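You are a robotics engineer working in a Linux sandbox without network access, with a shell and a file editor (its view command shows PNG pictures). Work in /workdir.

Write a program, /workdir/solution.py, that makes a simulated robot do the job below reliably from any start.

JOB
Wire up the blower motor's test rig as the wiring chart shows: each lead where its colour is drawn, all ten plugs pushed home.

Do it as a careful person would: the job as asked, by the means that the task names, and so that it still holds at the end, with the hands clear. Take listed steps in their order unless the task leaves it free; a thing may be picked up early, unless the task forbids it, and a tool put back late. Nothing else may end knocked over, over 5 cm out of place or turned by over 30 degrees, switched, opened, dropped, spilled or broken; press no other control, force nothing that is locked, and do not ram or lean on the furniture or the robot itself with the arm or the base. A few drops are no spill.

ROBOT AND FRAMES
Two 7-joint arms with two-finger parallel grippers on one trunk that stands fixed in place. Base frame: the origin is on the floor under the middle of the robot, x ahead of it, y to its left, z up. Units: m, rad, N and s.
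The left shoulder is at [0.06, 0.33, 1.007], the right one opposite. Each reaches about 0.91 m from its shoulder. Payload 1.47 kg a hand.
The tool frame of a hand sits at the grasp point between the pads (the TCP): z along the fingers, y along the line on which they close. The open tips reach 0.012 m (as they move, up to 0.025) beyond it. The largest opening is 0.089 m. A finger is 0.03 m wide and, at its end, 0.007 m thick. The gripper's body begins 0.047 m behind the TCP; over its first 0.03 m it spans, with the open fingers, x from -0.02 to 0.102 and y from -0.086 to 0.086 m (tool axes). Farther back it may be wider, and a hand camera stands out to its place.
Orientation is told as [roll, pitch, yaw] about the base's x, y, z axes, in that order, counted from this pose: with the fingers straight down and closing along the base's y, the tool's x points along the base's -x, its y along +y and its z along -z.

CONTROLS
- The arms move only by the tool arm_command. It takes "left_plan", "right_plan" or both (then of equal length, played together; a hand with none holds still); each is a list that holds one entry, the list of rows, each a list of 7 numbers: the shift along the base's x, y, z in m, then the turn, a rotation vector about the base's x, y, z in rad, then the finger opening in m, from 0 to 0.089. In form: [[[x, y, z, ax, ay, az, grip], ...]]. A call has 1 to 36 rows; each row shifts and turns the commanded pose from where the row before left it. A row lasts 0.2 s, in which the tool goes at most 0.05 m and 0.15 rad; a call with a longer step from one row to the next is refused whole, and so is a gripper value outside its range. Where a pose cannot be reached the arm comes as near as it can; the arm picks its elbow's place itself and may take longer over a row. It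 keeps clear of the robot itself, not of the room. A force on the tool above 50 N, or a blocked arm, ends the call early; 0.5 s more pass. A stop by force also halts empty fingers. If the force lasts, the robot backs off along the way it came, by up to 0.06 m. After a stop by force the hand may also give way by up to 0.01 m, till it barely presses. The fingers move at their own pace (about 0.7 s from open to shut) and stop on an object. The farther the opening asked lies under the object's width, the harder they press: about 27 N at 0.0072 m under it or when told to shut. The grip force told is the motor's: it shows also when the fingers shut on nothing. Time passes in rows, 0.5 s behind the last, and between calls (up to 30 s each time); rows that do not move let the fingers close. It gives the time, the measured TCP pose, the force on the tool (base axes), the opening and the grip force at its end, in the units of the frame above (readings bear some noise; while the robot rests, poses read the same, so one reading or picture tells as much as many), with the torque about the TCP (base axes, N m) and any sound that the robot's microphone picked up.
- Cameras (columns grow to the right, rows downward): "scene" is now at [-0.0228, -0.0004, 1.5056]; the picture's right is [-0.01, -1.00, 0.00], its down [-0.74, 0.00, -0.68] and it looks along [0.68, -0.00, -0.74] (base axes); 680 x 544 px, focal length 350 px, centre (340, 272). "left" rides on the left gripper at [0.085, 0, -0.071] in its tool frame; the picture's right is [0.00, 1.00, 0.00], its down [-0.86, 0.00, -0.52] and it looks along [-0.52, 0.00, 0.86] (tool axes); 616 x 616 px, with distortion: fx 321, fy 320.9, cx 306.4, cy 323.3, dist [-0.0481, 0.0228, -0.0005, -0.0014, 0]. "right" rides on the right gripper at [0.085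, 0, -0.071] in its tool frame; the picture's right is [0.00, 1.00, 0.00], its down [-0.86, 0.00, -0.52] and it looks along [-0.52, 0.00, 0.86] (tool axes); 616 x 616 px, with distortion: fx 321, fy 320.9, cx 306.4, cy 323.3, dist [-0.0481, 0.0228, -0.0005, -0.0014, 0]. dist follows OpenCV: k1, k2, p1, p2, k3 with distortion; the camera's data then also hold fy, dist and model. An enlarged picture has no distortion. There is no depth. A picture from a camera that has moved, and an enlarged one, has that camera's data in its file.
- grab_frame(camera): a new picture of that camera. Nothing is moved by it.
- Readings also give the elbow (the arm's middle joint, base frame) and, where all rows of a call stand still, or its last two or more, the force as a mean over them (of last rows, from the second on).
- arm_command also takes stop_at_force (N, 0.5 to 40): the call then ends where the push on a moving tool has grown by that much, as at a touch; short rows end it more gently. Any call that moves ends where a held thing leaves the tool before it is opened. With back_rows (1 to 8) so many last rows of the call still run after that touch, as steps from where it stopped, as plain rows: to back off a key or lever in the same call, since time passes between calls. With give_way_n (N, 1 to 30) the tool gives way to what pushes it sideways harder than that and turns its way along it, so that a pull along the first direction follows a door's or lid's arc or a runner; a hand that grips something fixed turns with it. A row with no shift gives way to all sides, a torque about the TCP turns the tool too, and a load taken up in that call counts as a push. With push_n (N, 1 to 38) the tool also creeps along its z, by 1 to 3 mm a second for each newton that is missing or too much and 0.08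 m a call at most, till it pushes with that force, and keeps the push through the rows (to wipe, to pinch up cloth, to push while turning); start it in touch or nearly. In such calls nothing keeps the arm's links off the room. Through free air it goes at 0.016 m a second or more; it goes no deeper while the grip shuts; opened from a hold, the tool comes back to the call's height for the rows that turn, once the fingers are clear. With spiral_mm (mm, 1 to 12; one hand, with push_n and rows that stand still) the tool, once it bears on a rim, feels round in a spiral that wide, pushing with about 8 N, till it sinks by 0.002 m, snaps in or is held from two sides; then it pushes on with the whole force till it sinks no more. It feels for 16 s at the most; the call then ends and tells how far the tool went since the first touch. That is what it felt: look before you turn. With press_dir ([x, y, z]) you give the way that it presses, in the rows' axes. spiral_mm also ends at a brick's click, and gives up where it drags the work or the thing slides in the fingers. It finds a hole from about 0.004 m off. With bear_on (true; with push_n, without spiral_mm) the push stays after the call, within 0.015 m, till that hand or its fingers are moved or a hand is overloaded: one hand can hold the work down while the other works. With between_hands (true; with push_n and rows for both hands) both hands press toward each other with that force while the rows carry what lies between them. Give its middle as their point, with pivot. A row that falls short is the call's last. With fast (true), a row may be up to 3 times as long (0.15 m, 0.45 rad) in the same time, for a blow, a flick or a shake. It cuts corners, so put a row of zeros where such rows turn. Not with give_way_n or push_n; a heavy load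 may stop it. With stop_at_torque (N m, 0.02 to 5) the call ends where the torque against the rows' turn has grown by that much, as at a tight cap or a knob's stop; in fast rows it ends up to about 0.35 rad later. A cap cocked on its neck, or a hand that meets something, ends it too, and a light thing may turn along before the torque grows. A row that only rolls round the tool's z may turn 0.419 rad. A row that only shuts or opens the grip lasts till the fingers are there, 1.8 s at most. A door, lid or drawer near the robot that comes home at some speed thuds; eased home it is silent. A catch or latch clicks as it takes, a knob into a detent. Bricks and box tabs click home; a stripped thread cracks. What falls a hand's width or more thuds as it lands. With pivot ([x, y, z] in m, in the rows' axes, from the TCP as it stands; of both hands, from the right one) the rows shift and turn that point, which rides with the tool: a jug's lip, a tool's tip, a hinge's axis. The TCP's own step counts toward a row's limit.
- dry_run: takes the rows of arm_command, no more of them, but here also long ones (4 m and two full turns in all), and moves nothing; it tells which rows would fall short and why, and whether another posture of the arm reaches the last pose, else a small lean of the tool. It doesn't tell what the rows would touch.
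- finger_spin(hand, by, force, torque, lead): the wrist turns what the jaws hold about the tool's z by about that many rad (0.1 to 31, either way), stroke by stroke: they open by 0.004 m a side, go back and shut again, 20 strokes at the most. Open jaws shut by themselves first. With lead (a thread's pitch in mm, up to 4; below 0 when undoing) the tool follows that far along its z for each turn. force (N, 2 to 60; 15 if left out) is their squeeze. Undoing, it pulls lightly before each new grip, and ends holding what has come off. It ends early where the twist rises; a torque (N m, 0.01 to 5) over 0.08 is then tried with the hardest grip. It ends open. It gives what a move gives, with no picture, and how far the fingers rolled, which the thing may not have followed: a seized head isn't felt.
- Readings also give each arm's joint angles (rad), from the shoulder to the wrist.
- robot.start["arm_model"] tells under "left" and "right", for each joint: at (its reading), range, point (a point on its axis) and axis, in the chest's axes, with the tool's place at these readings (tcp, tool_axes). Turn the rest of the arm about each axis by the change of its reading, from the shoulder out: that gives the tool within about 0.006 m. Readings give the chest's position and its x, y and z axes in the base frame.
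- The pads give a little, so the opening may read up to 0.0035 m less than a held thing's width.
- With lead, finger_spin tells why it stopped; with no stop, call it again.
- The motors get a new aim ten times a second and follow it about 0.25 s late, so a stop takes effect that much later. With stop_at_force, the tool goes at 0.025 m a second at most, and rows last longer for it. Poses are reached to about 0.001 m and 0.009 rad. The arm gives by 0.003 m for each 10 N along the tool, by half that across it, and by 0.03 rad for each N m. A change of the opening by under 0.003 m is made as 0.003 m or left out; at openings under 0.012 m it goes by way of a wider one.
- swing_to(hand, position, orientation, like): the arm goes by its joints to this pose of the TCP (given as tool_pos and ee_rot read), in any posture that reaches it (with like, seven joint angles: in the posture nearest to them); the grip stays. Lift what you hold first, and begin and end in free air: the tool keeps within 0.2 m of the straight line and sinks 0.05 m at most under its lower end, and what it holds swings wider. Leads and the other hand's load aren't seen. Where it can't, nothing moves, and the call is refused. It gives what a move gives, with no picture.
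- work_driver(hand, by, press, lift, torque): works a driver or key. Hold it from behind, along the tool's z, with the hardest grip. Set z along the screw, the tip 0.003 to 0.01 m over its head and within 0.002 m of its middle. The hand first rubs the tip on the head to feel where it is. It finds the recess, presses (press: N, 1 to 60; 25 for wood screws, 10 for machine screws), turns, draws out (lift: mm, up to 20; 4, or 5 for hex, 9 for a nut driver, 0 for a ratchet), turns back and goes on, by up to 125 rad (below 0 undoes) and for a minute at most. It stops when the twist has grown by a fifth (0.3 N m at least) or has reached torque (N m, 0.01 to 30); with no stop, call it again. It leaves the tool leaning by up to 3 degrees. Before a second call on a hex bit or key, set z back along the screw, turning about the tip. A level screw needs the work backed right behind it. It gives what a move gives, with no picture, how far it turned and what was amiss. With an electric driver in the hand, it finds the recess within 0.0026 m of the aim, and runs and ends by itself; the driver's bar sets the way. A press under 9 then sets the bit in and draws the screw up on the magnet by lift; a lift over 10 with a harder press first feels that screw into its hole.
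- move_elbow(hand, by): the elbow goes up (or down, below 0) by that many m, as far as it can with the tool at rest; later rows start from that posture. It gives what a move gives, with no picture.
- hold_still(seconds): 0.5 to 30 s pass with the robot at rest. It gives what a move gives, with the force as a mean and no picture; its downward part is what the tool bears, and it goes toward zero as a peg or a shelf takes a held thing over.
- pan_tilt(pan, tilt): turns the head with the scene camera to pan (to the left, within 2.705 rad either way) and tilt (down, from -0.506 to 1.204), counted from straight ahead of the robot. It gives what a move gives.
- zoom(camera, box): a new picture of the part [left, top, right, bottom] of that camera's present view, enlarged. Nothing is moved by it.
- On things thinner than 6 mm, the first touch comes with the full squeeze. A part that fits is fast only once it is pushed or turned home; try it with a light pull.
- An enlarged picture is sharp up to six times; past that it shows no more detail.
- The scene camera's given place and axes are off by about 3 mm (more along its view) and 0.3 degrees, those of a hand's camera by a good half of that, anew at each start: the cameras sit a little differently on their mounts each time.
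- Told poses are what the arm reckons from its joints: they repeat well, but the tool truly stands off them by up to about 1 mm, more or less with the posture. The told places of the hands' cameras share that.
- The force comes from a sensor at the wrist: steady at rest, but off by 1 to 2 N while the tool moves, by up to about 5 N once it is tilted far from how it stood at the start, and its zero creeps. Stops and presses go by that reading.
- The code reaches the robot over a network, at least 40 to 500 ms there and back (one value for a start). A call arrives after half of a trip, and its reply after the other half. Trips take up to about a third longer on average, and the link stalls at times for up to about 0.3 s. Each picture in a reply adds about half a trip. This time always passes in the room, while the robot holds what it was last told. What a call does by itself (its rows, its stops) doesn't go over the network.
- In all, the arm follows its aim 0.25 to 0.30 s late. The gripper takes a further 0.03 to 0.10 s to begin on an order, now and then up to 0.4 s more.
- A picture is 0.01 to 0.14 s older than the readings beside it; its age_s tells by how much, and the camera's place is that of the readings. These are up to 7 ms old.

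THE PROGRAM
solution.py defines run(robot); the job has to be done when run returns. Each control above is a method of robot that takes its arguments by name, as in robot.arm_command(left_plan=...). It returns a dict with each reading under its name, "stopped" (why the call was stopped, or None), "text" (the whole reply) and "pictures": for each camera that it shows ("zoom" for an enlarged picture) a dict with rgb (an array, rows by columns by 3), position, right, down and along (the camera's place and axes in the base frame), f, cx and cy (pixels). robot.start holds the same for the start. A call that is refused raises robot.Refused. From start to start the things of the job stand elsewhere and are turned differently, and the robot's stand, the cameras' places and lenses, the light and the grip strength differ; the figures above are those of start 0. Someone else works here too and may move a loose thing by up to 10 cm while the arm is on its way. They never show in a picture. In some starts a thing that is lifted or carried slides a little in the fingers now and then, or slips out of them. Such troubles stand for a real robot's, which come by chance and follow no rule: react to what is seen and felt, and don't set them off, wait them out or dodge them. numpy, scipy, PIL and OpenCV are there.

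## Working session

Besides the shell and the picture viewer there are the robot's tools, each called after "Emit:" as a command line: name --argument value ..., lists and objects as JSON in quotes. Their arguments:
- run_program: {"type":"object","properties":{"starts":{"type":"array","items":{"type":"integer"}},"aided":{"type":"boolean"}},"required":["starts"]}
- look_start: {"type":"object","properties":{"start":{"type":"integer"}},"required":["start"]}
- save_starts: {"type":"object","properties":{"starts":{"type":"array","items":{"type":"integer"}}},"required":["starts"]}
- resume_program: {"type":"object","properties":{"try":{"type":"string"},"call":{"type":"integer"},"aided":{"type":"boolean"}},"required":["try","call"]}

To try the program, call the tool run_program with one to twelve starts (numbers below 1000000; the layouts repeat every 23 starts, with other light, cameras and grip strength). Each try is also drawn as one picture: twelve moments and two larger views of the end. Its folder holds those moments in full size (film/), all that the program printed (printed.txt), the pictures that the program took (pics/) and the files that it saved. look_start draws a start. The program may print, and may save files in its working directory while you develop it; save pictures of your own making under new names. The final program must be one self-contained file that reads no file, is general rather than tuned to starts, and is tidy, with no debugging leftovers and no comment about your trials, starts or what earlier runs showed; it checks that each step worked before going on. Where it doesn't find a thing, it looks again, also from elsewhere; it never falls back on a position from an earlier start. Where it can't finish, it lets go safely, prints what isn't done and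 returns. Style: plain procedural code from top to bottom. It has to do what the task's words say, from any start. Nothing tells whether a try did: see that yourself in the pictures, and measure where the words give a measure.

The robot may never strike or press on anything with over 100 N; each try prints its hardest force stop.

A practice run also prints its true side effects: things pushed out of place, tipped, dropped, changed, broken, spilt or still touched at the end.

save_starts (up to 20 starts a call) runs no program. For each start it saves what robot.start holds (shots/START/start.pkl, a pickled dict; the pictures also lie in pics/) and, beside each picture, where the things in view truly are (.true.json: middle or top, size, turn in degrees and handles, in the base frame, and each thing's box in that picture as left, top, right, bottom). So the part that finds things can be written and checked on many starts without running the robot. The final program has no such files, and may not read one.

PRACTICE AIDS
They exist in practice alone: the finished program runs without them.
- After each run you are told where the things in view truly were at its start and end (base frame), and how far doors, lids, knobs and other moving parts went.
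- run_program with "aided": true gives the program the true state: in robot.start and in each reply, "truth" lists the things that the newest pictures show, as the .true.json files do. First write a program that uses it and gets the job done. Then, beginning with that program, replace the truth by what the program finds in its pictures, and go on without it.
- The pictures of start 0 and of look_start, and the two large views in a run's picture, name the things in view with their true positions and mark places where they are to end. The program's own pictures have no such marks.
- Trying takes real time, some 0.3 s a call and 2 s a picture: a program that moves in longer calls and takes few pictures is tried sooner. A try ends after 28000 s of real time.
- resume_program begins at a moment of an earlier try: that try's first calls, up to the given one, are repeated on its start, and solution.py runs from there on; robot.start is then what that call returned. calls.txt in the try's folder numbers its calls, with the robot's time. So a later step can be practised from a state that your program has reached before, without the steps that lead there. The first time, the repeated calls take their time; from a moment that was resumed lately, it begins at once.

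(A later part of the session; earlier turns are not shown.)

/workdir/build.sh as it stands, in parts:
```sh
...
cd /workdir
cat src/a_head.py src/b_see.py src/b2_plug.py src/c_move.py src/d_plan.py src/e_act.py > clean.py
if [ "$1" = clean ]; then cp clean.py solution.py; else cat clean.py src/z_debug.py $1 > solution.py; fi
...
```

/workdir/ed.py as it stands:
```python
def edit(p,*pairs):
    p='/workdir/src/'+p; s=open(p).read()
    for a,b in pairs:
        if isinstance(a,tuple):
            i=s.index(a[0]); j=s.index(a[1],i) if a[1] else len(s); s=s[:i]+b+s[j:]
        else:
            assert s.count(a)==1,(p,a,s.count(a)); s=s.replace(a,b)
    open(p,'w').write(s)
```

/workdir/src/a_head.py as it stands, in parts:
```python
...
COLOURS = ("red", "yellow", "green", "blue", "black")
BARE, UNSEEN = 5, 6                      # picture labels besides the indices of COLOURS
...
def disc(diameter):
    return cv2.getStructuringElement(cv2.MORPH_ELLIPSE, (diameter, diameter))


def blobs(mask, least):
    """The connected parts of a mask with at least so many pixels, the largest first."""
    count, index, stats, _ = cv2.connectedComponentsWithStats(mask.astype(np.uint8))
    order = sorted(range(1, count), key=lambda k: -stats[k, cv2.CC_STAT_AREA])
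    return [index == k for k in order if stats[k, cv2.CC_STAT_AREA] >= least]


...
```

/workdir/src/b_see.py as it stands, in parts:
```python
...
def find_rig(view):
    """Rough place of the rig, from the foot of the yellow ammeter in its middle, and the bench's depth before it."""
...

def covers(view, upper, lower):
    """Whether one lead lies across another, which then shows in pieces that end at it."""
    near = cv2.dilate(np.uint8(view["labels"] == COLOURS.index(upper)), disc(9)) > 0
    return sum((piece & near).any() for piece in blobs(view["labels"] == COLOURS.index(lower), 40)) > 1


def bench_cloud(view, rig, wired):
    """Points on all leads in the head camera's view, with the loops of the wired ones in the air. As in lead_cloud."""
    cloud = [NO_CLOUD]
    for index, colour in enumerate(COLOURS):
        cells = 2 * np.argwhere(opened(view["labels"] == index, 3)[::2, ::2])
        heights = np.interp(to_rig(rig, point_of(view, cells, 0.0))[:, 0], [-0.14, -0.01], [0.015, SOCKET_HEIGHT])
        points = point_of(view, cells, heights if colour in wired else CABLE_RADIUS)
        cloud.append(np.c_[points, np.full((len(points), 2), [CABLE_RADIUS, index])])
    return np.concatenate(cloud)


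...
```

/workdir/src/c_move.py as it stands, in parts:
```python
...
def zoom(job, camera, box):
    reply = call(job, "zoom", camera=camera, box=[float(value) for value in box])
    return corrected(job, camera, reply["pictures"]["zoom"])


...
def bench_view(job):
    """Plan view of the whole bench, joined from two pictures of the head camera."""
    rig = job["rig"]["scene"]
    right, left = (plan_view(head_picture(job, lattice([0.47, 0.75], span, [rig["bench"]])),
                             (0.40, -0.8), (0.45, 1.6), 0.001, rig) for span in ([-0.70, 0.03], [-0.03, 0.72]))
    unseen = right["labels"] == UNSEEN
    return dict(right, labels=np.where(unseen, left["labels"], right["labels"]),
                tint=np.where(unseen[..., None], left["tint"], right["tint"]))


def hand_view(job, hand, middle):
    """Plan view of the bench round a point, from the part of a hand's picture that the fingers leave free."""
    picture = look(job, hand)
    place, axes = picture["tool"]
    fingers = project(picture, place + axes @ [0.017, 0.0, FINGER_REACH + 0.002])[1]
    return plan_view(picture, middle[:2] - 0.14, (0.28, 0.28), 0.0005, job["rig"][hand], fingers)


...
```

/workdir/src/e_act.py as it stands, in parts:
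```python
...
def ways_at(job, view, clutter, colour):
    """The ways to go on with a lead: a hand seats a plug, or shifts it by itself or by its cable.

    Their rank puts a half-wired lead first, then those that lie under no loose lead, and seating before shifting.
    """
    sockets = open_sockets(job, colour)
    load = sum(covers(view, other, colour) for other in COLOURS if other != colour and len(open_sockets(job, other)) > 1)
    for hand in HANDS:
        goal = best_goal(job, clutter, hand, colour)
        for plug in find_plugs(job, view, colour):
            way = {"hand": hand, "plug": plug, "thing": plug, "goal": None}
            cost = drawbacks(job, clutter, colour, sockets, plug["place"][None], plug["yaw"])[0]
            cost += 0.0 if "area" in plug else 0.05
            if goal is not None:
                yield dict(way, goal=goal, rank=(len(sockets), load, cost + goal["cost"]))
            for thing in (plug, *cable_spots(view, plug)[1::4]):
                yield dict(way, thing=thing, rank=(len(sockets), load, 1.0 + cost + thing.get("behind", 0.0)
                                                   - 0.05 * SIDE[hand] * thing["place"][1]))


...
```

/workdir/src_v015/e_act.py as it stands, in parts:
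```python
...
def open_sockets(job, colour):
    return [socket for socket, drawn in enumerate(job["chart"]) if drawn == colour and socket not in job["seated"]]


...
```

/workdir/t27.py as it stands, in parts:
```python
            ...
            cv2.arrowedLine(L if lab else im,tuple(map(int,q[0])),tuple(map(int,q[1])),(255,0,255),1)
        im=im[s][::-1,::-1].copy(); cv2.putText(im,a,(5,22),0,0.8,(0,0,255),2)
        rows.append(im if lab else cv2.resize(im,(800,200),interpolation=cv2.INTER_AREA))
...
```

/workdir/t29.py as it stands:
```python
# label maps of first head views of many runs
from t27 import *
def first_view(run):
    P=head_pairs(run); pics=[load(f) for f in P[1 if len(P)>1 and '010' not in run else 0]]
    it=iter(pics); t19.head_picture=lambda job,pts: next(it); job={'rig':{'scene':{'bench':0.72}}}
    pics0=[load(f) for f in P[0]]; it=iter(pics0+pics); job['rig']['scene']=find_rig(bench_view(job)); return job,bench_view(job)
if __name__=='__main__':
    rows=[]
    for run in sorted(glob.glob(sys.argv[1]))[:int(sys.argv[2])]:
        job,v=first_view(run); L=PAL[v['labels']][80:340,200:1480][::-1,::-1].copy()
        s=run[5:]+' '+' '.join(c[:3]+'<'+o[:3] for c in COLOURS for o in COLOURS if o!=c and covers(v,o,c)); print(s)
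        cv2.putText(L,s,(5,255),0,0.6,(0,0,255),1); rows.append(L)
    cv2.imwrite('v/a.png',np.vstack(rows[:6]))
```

View /workdir/v/a.png

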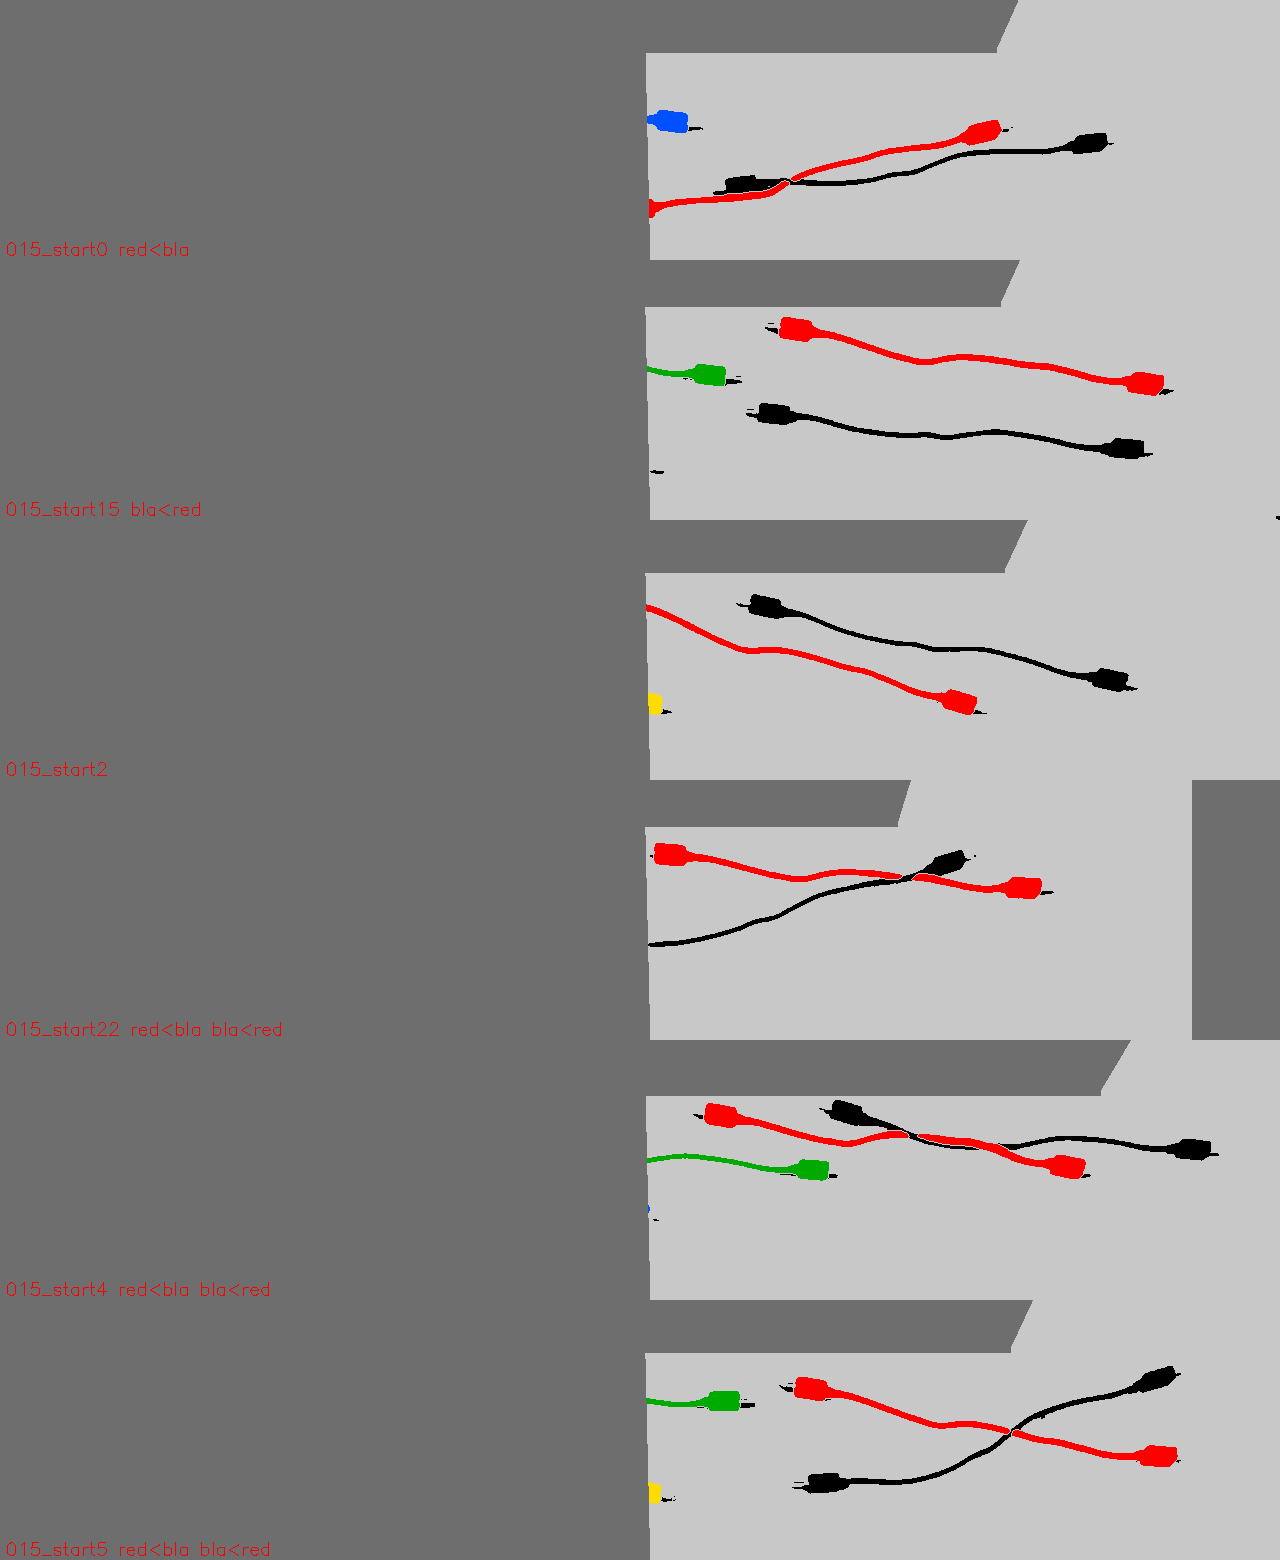

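```bash
cd /workdir && python3 - <<'E'
from ed import edit
edit('b_see.py',(("def covers(","def bench_cloud("),'''def covers(view, upper, lower):
    """Whether one lead lies across another, which then shows in pieces that end at it."""
    over, under = (np.uint8(view["labels"] == COLOURS.index(colour)) for colour in (upper, lower))
    _, pieces = cv2.connectedComponents(cv2.dilate(under, disc(5 if lower == "black" else 1)) & (1 - over), None, 4)
    areas = np.bincount(pieces[under > 0], minlength=pieces.max() + 1)
    return (areas[np.unique(pieces[cv2.dilate(over, disc(9)) > 0])] > 100).sum() > 1


'''))
edit('c_move.py',(("    unseen = right[\"labels\"] == UNSEEN","def hand_view("),'''    unseen = right["labels"] == UNSEEN
    labels = np.where(unseen, left["labels"], right["labels"])
    dark = labels == COLOURS.index("black")
    labels[dark & ~np.any([np.zeros_like(dark), *blobs(dark, 150)], 0)] = BARE  # pins and their shadows
    return dict(right, labels=labels, tint=np.where(unseen[..., None], left["tint"], right["tint"]))


'''))
edit('e_act.py',("""    load = sum(covers(view, other, colour) for other in COLOURS if other != colour and len(open_sockets(job, other)) > 1)
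""","""    loose = [other for other in COLOURS if other != colour and len(open_sockets(job, other)) > 1]
    load = sum(covers(view, other, colour) for other in loose)
"""))
s=open('t29.py').read()
s=s.replace(s[s.index("def first_view"):s.index("if __name__")],'''def first_view(run):
    fs=sorted(glob.glob(run+'/pics/*zoom.png'),key=lambda f:int(os.path.basename(f).split('_')[0]))[:2]
    pics=[load(f) for f in fs]; it=iter(pics+pics); t19.head_picture=lambda job,pts: next(it); job={'rig':{'scene':{'bench':0.72}}}
    job['rig']['scene']=find_rig(bench_view(job)); return job,bench_view(job)
''').replace("rows.append(L)","rows.append(cv2.resize(L,(800,162),interpolation=cv2.INTER_AREA))").replace("np.vstack(rows[:6])","np.vstack([np.hstack(rows[i:i+2]) for i in range(0,len(rows)-1,2)])").replace("0,0.6,(0,0,255),1)","0,0.8,(0,0,255),2)").replace("; print(s)","")
s=s.replace("sorted(glob.glob(sys.argv[1]))[:int(sys.argv[2])]","[r for a in sys.argv[1:] for r in sorted(glob.glob(a))]")
open('t29.py','w').write(s)
E
./build.sh; python3 t29.py 'runs/010_*' 'runs/015_start[12][52]' 'runs/015_start[45]'
```

```text
1243 clean.py
```

View /workdir/v/a.png

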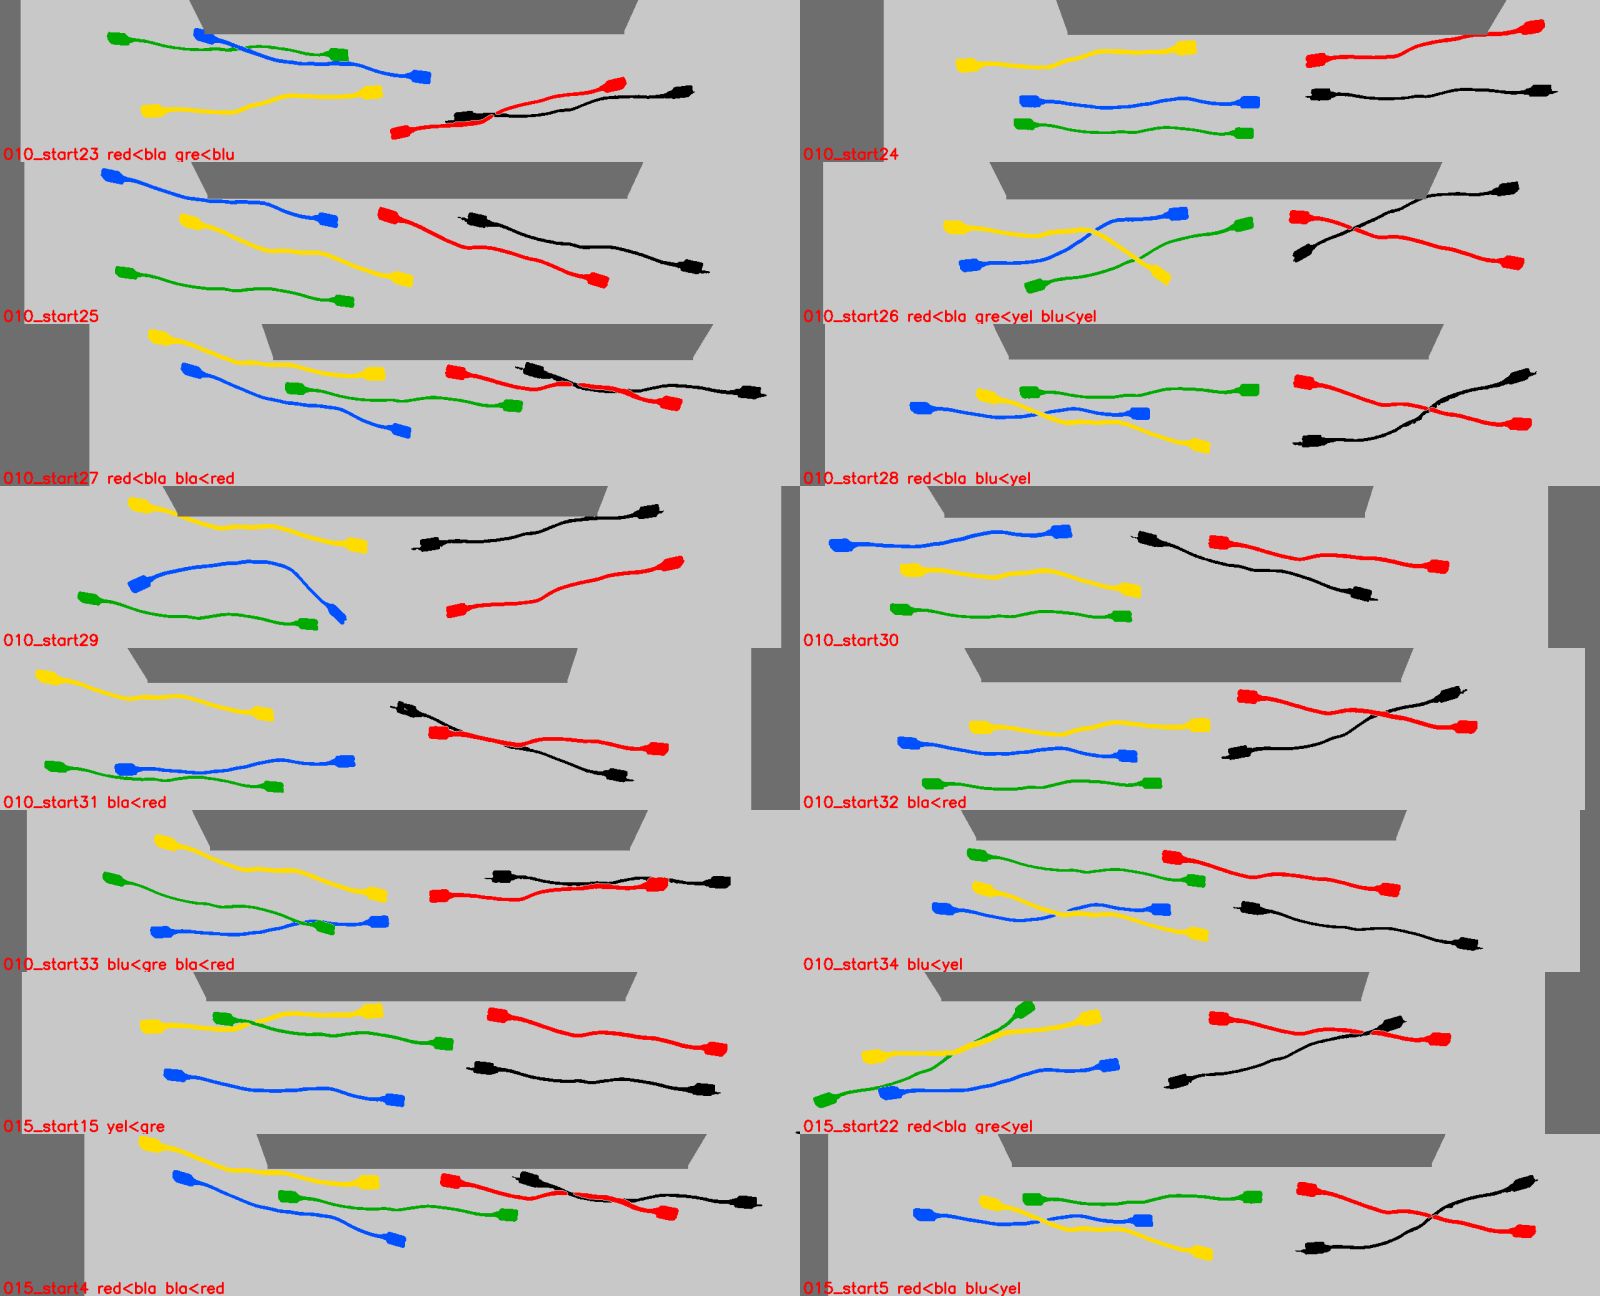

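```bash
cd /workdir; ls; ls runs | tail -30; wc -l src/*.py; cat build.sh; cat src/a_head.py src/b_see.py
```

```text
__pycache__
base.py
build.sh
clean.py
ed.py
geo.py
kin.py
mk.py
mont.py
pics
runs
shots
solution.py
src
src_v012
src_v014
src_v015
start0
t1.py
t10.py
t11.py
t12.py
t13.py
t14.py
t15.py
t16.py
t17.py
t18.py
t19.py
t2.py
t20.py
t21.py
t22.py
t23.py
t24.py
t25.py
t26.py
t27.py
t28.sh
t29.py
t3.py
t4.py
t5.py
t6.py
t7.py
t8.py
t9.py
tv.py
v
010_start24
010_start25
010_start26
010_start27
010_start28
010_start29
010_start30
010_start31
010_start32
010_start33
010_start34
011_start0
012_start0
012_start1
012_start22
013_start0
014_start0
014_start1
014_start15
014_start22
014_start4
014_start5
015_start0
015_start15
015_start2
015_start22
015_start4
015_start5
016_start5
017_start5
  115 src/a_head.py
  175 src/b2_plug.py
  230 src/b_see.py
  189 src/c_move.py
  222 src/d_plan.py
  312 src/e_act.py
   35 src/x_collect.py
   35 src/x_dry.py
   33 src/x_hang.py
   23 src/x_post.py
  103 src/z_debug.py
 1472 total
#!/bin/bash
cd /workdir
cat src/a_head.py src/b_see.py src/b2_plug.py src/c_move.py src/d_plan.py src/e_act.py > clean.py
if [ "$1" = clean ]; then cp clean.py solution.py; else cat clean.py src/z_debug.py $1 > solution.py; fi
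python3 -m py_compile solution.py && wc -l clean.py && (python3 -m pyflakes clean.py 2>/dev/null; awk 'length>120{print FILENAME": "FNR" long"}' clean.py)
"""Wires the blower motor's test rig: each lead goes into the two sockets that the chart draws in its colour."""
from itertools import product

import cv2
import numpy as np
from scipy.optimize import least_squares, minimize
from scipy.spatial import cKDTree
from scipy.spatial.transform import Rotation

HANDS = ("left", "right")
SIDE = {"left": 1.0, "right": -1.0}
COLOURS = ("red", "yellow", "green", "blue", "black")
BARE, UNSEEN = 5, 6                      # picture labels besides the indices of COLOURS
X, Y, Z = np.eye(3)
DEG = np.pi / 180

# Sizes of the things, in m. A plug's place is the middle of its body.
BENCH_HEIGHT = 0.72                      # only for the first look; the rig then gives the true height
SOCKET_HEIGHT = 0.045
SOCKET_ROW = np.array([box * 0.135 + side * 0.027 for box in (2, 1, 0, -1, -2) for side in (1, -1)])
RIG_HALF_WIDTH, BOX_HEIGHT, BOX_DEPTH, TALLEST_PART = 0.328, 0.10, 0.11, 0.19
WORK_HALF_WIDTH = 0.63                   # of the part of the bench that is watched
BODY_HALF_LENGTH, BODY_HALF_WIDTH, PIN_LENGTH = 0.015, 0.006, 0.017
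CABLE_RADIUS, LEAD_LENGTH = 0.0025, 0.35  # the length is that between the plugs' middles
FINGER_REACH = 0.025                     # of the nearly shut fingers beyond the TCP

# For the left arm, which the right one mirrors: where the hand waits, clear of the head camera's view and with the
# elbow out, and the yaws that the hand can take from there.
WAITING_PLACE, WAITING_YAW = np.array([0.34, 0.58, 0.98]), 0.6
WAITING_JOINTS = [-2.15, 1.38, 2.12, 2.22, -1.07, 1.87, -2.35]
LEAST_YAW, MOST_YAW = -70 * DEG, 165 * DEG

DEEP, SHALLOW = 0.001, 0.0055            # of the fingertips over the bench; a shallow grip passes over cables
TILT = {DEEP: 10 * DEG, SHALLOW: 5 * DEG}  # the hand leans back from the pin, which keeps it off the boxes
USUAL_HOLD = {"offset": np.array([-0.0067, 0.0, 0.0235]),                        # the plug's middle in the tool's axes
              "turn": Rotation.from_euler("y", np.pi - TILT[DEEP]).as_matrix()}  # the tool's axes in the plug's
ROLLS = np.arange(0, 41, 5) * DEG        # about the pin, toward the shoulder; they lengthen the reach
HOLD_WINDOW = (240, 325, 372, 457)       # where a hand's camera shows what the fingers hold
SEARCH = 0.0025 * np.array([(0, 0), (0, 1), (0, -1), (1, 0), (-1, 0), (0, 2), (0, -2)])
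WIGGLE = np.diff([(0, 0), (2, 0), (4, 0), (6, 0), (3, 3), (3, -3), (-2, 0), (-4, 0), (0, 3), (0, -3)], axis=0) * DEG
COMPLIANCE = np.array([0.00015, 0.00015, 0.00022])                   # of the arm, m for each N
NO_CLOUD = np.zeros((0, 5))
CARRY_HEIGHT, CARRY_LANE = 0.07, -0.08   # over the seated plugs, and clear of the boxes
HANG_HEIGHT, TOUCH_HEIGHT = 0.44, 0.36   # of a held plug: the other one hangs clear of all leads, or meets the bench
HANG_PITCH = 30 * DEG
LANDING_LAG = np.array([0.07, 0.025])    # a plug that is let down comes to lie so far short of the hand, in x and y
GUARD = 5.0                              # N; less than what pulls a seated plug out


# ---------------------------------------------------------------- geometry

def turn(axis, angle):
    return Rotation.from_rotvec(np.asarray(axis) * angle).as_matrix()


def attitude(yaw=0.0, pitch=0.0, roll=0.0):
    """Tool axes (columns) for a roll, pitch and yaw as the robot tells them."""
    return Rotation.from_euler("xyz", [roll, pitch, yaw]).as_matrix() @ np.diag([-1.0, 1.0, -1.0])


def heading(yaw):
    return np.array([np.cos(yaw), np.sin(yaw), 0.0])


def bearing(vector):
    return np.arctan2(vector[1], vector[0])


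def length(vectors):
    return np.linalg.norm(vectors, axis=-1)


def wrap(angle):
    return (angle + np.pi) % (2 * np.pi) - np.pi


def lattice(xs, ys, zs):
    return np.stack(np.meshgrid(xs, ys, zs, indexing="ij"), -1).squeeze()


def project(picture, points):
    """Pixel places of points of the base frame."""
    rel = np.asarray(points, float) - picture["position"]
    depth = np.maximum(rel @ picture["along"], 1e-3)
    x, y = rel @ picture["right"] / depth, rel @ picture["down"] / depth
    if picture.get("dist") is not None:
        k1, k2, p1, p2, k3 = picture["dist"]
        r2 = np.minimum(x * x + y * y, 4.0)
        gain = 1 + r2 * (k1 + r2 * (k2 + r2 * k3))
        x, y = (x * gain + 2 * p1 * x * y + p2 * (r2 + 2 * x * x),
                y * gain + p1 * (r2 + 2 * y * y) + 2 * p2 * x * y)
    return np.stack([picture["cx"] + picture["f"] * x, picture["cy"] + picture.get("fy", picture["f"]) * y], -1)


def resample(picture, points):
    """The picture's colours at a grid of points, and which of them it shows."""
    uv = project(picture, points).astype(np.float32)
    height, width = picture["rgb"].shape[:2]
    shown = (uv[..., 0] > 1) & (uv[..., 0] < width - 2) & (uv[..., 1] > 1) & (uv[..., 1] < height - 2)
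    return cv2.remap(picture["rgb"].astype(np.float32), uv[..., 0], uv[..., 1], cv2.INTER_LINEAR), shown


def disc(diameter):
    return cv2.getStructuringElement(cv2.MORPH_ELLIPSE, (diameter, diameter))


def blobs(mask, least):
    """The connected parts of a mask with at least so many pixels, the largest first."""
    count, index, stats, _ = cv2.connectedComponentsWithStats(mask.astype(np.uint8))
    order = sorted(range(1, count), key=lambda k: -stats[k, cv2.CC_STAT_AREA])
    return [index == k for k in order if stats[k, cv2.CC_STAT_AREA] >= least]


def opened(mask, diameter):
    return cv2.morphologyEx(mask.astype(np.uint8), cv2.MORPH_OPEN, disc(diameter)) > 0


# ---------------------------------------------------------------- seeing the bench

def hue_labels(tint, least_chroma=0.15):
    """Index in COLOURS of each pixel of a white-balanced picture; BARE where it has no clear hue."""
    hue, saturation, value = cv2.split(cv2.cvtColor(tint.astype(np.float32), cv2.COLOR_RGB2HSV))
    vivid = (saturation > 0.26) & (saturation * value > least_chroma)
    labels = np.full(hue.shape, BARE, np.uint8)
    for index, (middle, reach) in enumerate(((355, 25), (50, 25), (132, 38), (220, 32))):
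        labels[vivid & (np.abs((hue - middle + 180) % 360 - 180) < reach)] = index
    return labels


def plan_view(picture, corner, size, cell, rig, lowest_row=None):
    """The picture laid flat on the bench, with a colour label for each cell."""
    corner = np.array([corner[0], corner[1], rig["bench"]])
    points = corner + lattice(np.arange(0, size[0], cell), np.arange(0, size[1], cell), [0.0])
    rgb, usable = resample(picture, points)
    eye = np.asarray(picture["position"], float)
    view = {"eye": eye, "corner": corner, "cell": cell}
    if lowest_row is not None:
        usable &= project(picture, points)[..., 1] < lowest_row
    if "origin" in rig:
        local, local_eye = to_rig(rig, points), to_rig(rig, eye)
        share = np.clip(local[..., 0] / np.maximum(local[..., 0] - local_eye[0], 1e-3), 0, 1)
        across_face = local[..., 1] + share * (local_eye[1] - local[..., 1])
        behind = np.minimum(np.abs(across_face), np.abs(local[..., 1])) < RIG_HALF_WIDTH + 0.008
        usable &= ~(behind & (local[..., 0] > -0.005))
        usable &= (local[..., 0] > -rig["apron"]) & (np.abs(local[..., 1]) < WORK_HALF_WIDTH)
    white = np.median(rgb[usable], 0) if usable.any() else np.ones(3)
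    tint = cv2.GaussianBlur(rgb / np.maximum(white, 1.0).astype(np.float32), (0, 0), 0.7)
    labels = hue_labels(tint)
    grey = tint.mean(-1)
    span = int(0.045 / cell) | 1
    ground = cv2.morphologyEx(np.where(labels == BARE, grey, 0), cv2.MORPH_CLOSE, np.ones((span, span)))
    shade = grey / np.maximum(cv2.blur(ground, (span // 2, span // 2)), 0.2)
    coloured = cv2.dilate(np.uint8(labels != BARE), disc(int(0.003 / cell) | 1)) > 0
    labels[(shade < 0.62) & ~coloured] = COLOURS.index("black")
    labels[~usable] = UNSEEN
    return dict(view, labels=labels, tint=tint)


def cells_of(view, points):
    """Where points at any height appear in a plan view, as (row, column)."""
    points = np.asarray(points, float)
    eye = view["eye"]
    stretch = (view["corner"][2] - eye[2]) / (points[..., 2:] - eye[2])
    return (eye[:2] + (points[..., :2] - eye[:2]) * stretch - view["corner"][:2]) / view["cell"]


def point_of(view, cells, height):
    """The points so high over the bench that appear at cells of a plan view."""
    flat = view["corner"] + np.insert(np.asarray(cells, float), 2, 0.0, axis=-1) * view["cell"]
    return flat + (view["eye"] - flat) * np.expand_dims(height, -1) / (view["eye"][2] - view["corner"][2])


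def labels_at(view, points):
    cells = np.round(cells_of(view, points)).astype(int)
    limit = np.array(view["labels"].shape) - 1
    kept = np.clip(cells, 0, limit)
    return np.where((kept == cells).all(-1), view["labels"][kept[..., 0], kept[..., 1]], UNSEEN)


def to_rig(rig, points):
    """Base frame to the rig's: origin on the bench under the middle of the socket row, x into the boxes."""
    return (np.asarray(points, float) - rig["origin"]) @ turn(Z, rig["yaw"])


def from_rig(rig, points):
    return rig["origin"] + np.asarray(points, float) @ turn(Z, rig["yaw"]).T


def socket_place(rig, socket):
    return from_rig(rig, [0.0, SOCKET_ROW[socket], SOCKET_HEIGHT])


def find_rig(view):
    """Rough place of the rig, from the foot of the yellow ammeter in its middle, and the bench's depth before it."""
    cell = view["cell"]
    for meter in blobs(opened(view["labels"] == COLOURS.index("yellow"), int(0.025 / cell)), 0.004 / cell ** 2):
        rows, columns = np.nonzero(meter)
        foot = columns[rows < rows.min() + 0.02 / cell]
        if abs(np.ptp(foot) * cell - 0.117) > 0.015:
            continue
        middle = (foot.min() + foot.max()) / 2
        face = rows[np.abs(columns - middle) < 0.03 / cell].min()
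        strip = np.median(view["tint"][:face, int(middle - 0.2 / cell):int(middle + 0.2 / cell)], axis=1)
        off_bench = np.nonzero((np.ptp(strip, axis=-1) > 0.16 * strip.max(-1))[:int(face - 0.18 / cell)])[0]
        edge = off_bench.max() if len(off_bench) else 0
        origin = point_of(view, (face, middle), 0.0)
        return {"origin": origin, "yaw": 0.0, "bench": origin[2], "apron": (face - edge) * cell - 0.004}
    return None


def read_chart(picture):
    """The colours of the chart's ten terminal dots from left to right, or None."""
    rgb = cv2.GaussianBlur(picture["rgb"].astype(np.float32), (0, 0), 0.8)
    tint = rgb / np.maximum(cv2.morphologyEx(rgb, cv2.MORPH_CLOSE, np.ones((27, 27))), 1.0)
    for size in (7, 9, 11, 5):
        _, _, stats, centres = cv2.connectedComponentsWithStats(np.uint8(opened(tint.min(-1) < 0.6, size)))
        width, height = stats[:, cv2.CC_STAT_WIDTH], stats[:, cv2.CC_STAT_HEIGHT]
        spots = np.round(centres[(width < 3 * size) & (np.abs(width - height) < 0.5 * width)]).astype(int)
        spots = spots[np.argsort(spots[:, 0])]
        for row in spots[:, 1]:
            dots = spots[np.abs(spots[:, 1] - row) < size]
            inks = tint[None, dots[:, 1], dots[:, 0]]
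            chart = ["black" if ink.max() < 0.45 else (*COLOURS, None)[label]
                     for ink, label in zip(inks[0], hue_labels(inks)[0])]
            if len(chart) == len(SOCKET_ROW) and all(chart.count(colour) == 2 for colour in COLOURS):
                return chart
    return None


def ring_centre(picture, rig, socket, reach):
    """Pixel place of a socket: the spot near its expected place about which the box's face is most nearly round."""
    cell, radius = 0.0005, 22
    steps = np.arange(-int(reach / cell) - radius, int(reach / cell) + radius + 1)
    middle = np.array([0.0, SOCKET_ROW[socket], SOCKET_HEIGHT])
    patch, shown = resample(picture, from_rig(rig, middle + lattice([0.0], steps * cell, steps * cell)))
    if not shown.all():
        return None
    span = np.arange(-radius, radius + 1)
    band = np.hypot(*np.meshgrid(span, span)) // 1.5
    inside = np.float32(band < radius // 1.5)
    overall = (cv2.filter2D(patch, -1, inside) ** 2).sum(-1) / inside.sum()
    total = cv2.filter2D((patch ** 2).sum(-1), -1, inside) - overall
    round_part = sum((cv2.filter2D(patch, -1, np.float32(band == k)) ** 2).sum(-1) / (band == k).sum()
                     for k in range(int(radius // 1.5))) - overall
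    score = (round_part / np.maximum(total, 1.0))[radius:-radius, radius:-radius]
    i, j = np.unravel_index(np.argmax(score[1:-1, 1:-1]), (len(score) - 2,) * 2)
    near = score[i:i + 3, j:j + 3]
    if near[1, 1] < 0.6 or near[1, 1] < near.max():
        return None
    offset = [0.0] + [k + 1 + radius + steps[0] + 0.5 * (a - c) / min(a - 2 * b + c, -1e-6)
                      for k, (a, b, c) in ((i, near[:, 1]), (j, near[1]))]
    return project(picture, from_rig(rig, middle + cell * np.array(offset)))


def fit_rig(pictures, rig):
    """The rig's place as one hand's camera sees it, from the sockets in several pictures, or None."""
    for reach in (0.014, 0.005):
        sightings = [(picture, socket, ring_centre(picture, rig, socket, reach))
                     for picture in pictures for socket in range(len(SOCKET_ROW))
                     if abs(socket_place(rig, socket)[1] - picture["position"][1]) < 0.175]
        sightings = [sighting for sighting in sightings if sighting[2] is not None]
        if len(sightings) < 8:
            return None

        def misses(pose):
            trial = {"origin": pose[:3], "yaw": pose[3]}
            return np.concatenate([project(picture, socket_place(trial, socket)) - seen
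                                   for picture, socket, seen in sightings])

        fit = least_squares(misses, [*rig["origin"], rig["yaw"]], loss="soft_l1", f_scale=0.5, x_scale=0.001)
        rig = dict(rig, origin=fit.x[:3], yaw=fit.x[3], bench=fit.x[2])
    return rig if np.median(np.abs(fit.fun)) < 1.0 else None


def loose_plugs(view):
    """The plugs that lie on the bench: thick spots of a lead, pointing away from their cable."""
    cell, found = view["cell"], []
    for index, colour in enumerate(COLOURS):
        own = view["labels"] == index
        joined = cv2.morphologyEx(own.astype(np.uint8), cv2.MORPH_CLOSE, disc(int(0.006 / cell) | 1))
        for body in blobs(opened(joined, int(0.011 / cell) | 1), 1.6e-4 / cell ** 2):
            cells = np.argwhere(body)
            middle = cells.mean(0)
            around = np.argwhere(own & ~(cv2.dilate(body.astype(np.uint8), disc(3)) > 0)) - middle
            distance = length(around) * cell
            behind = around @ around[(distance > 0.028) & (distance < 0.055)].sum(0) >= 0
            stub = around[(distance > 0.017) & (distance < 0.036) & behind]
            if len(stub) * cell ** 2 < 2e-5 or len(cells) * cell ** 2 > 1e-3:
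                continue
            tail = stub.mean(0)
            found.append({"colour": colour, "place": point_of(view, middle, BODY_HALF_WIDTH), "pitch": 0.0,
                          "yaw": np.arctan2(-tail[1], -tail[0]), "area": len(cells) * cell ** 2})
    return found


def covers(view, upper, lower):
    """Whether one lead lies across another, which then shows in pieces that end at it."""
    over, under = (np.uint8(view["labels"] == COLOURS.index(colour)) for colour in (upper, lower))
    _, pieces = cv2.connectedComponents(cv2.dilate(under, disc(5 if lower == "black" else 1)) & (1 - over), None, 4)
    areas = np.bincount(pieces[under > 0], minlength=pieces.max() + 1)
    return (areas[np.unique(pieces[cv2.dilate(over, disc(9)) > 0])] > 100).sum() > 1


def bench_cloud(view, rig, wired):
    """Points on all leads in the head camera's view, with the loops of the wired ones in the air. As in lead_cloud."""
    cloud = [NO_CLOUD]
    for index, colour in enumerate(COLOURS):
        cells = 2 * np.argwhere(opened(view["labels"] == index, 3)[::2, ::2])
        heights = np.interp(to_rig(rig, point_of(view, cells, 0.0))[:, 0], [-0.14, -0.01], [0.015, SOCKET_HEIGHT])
        points = point_of(view, cells, heights if colour in wired else CABLE_RADIUS)
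        cloud.append(np.c_[points, np.full((len(points), 2), [CABLE_RADIUS, index])])
    return np.concatenate(cloud)


def free_room(cloud, points, ignored=None):
    """Level distance from points to the nearest lead, but for one colour."""
    others = cloud[cloud[:, 4] != (COLOURS.index(ignored) if ignored else -1), :2]
    return np.minimum(cKDTree(others).query(points[..., :2])[0], 0.1)


def cable_end(view, colour, known):
    """A guess at a plug that doesn't show as one: at the point of its cable farthest from the lead's known end."""
    parts = blobs(view["labels"] == COLOURS.index(colour), 1.5e-4 / view["cell"] ** 2)
    if not parts:
        return None
    points = point_of(view, np.argwhere(np.any(parts, 0)), BODY_HALF_WIDTH)
    end = points[np.argmax(length(points - (points[0] if known is None else known)))]
    place = points[length(points - end) < 0.03].mean(0)
    return {"colour": colour, "place": place, "pitch": 0.0, "yaw": bearing(end - place)}


def cable_spots(view, plug):
    """Follows the cable from a plug on: spots on it, with how far behind the plug they are."""
    points = point_of(view, np.argwhere(view["labels"] == COLOURS.index(plug["colour"])), CABLE_RADIUS)
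    spots, place, yaw, hidden = [], plug["place"] - 0.015 * heading(plug["yaw"]), plug["yaw"], 0
    for behind in np.arange(0.03, LEAD_LENGTH - 0.04, 0.015):
        ahead = place - 0.015 * heading(yaw)
        near = points[length(points - ahead) < 0.010]
        hidden = hidden + 1 if len(near) < 8 else 0
        if hidden > 2:
            break
        place, yaw = (ahead, yaw) if hidden else (near.mean(0), bearing(place - near.mean(0)))
        if not hidden and behind > 0.04:
            spots.append({"colour": plug["colour"], "place": place, "yaw": yaw, "pitch": 0.0, "behind": behind})
    return spots
```

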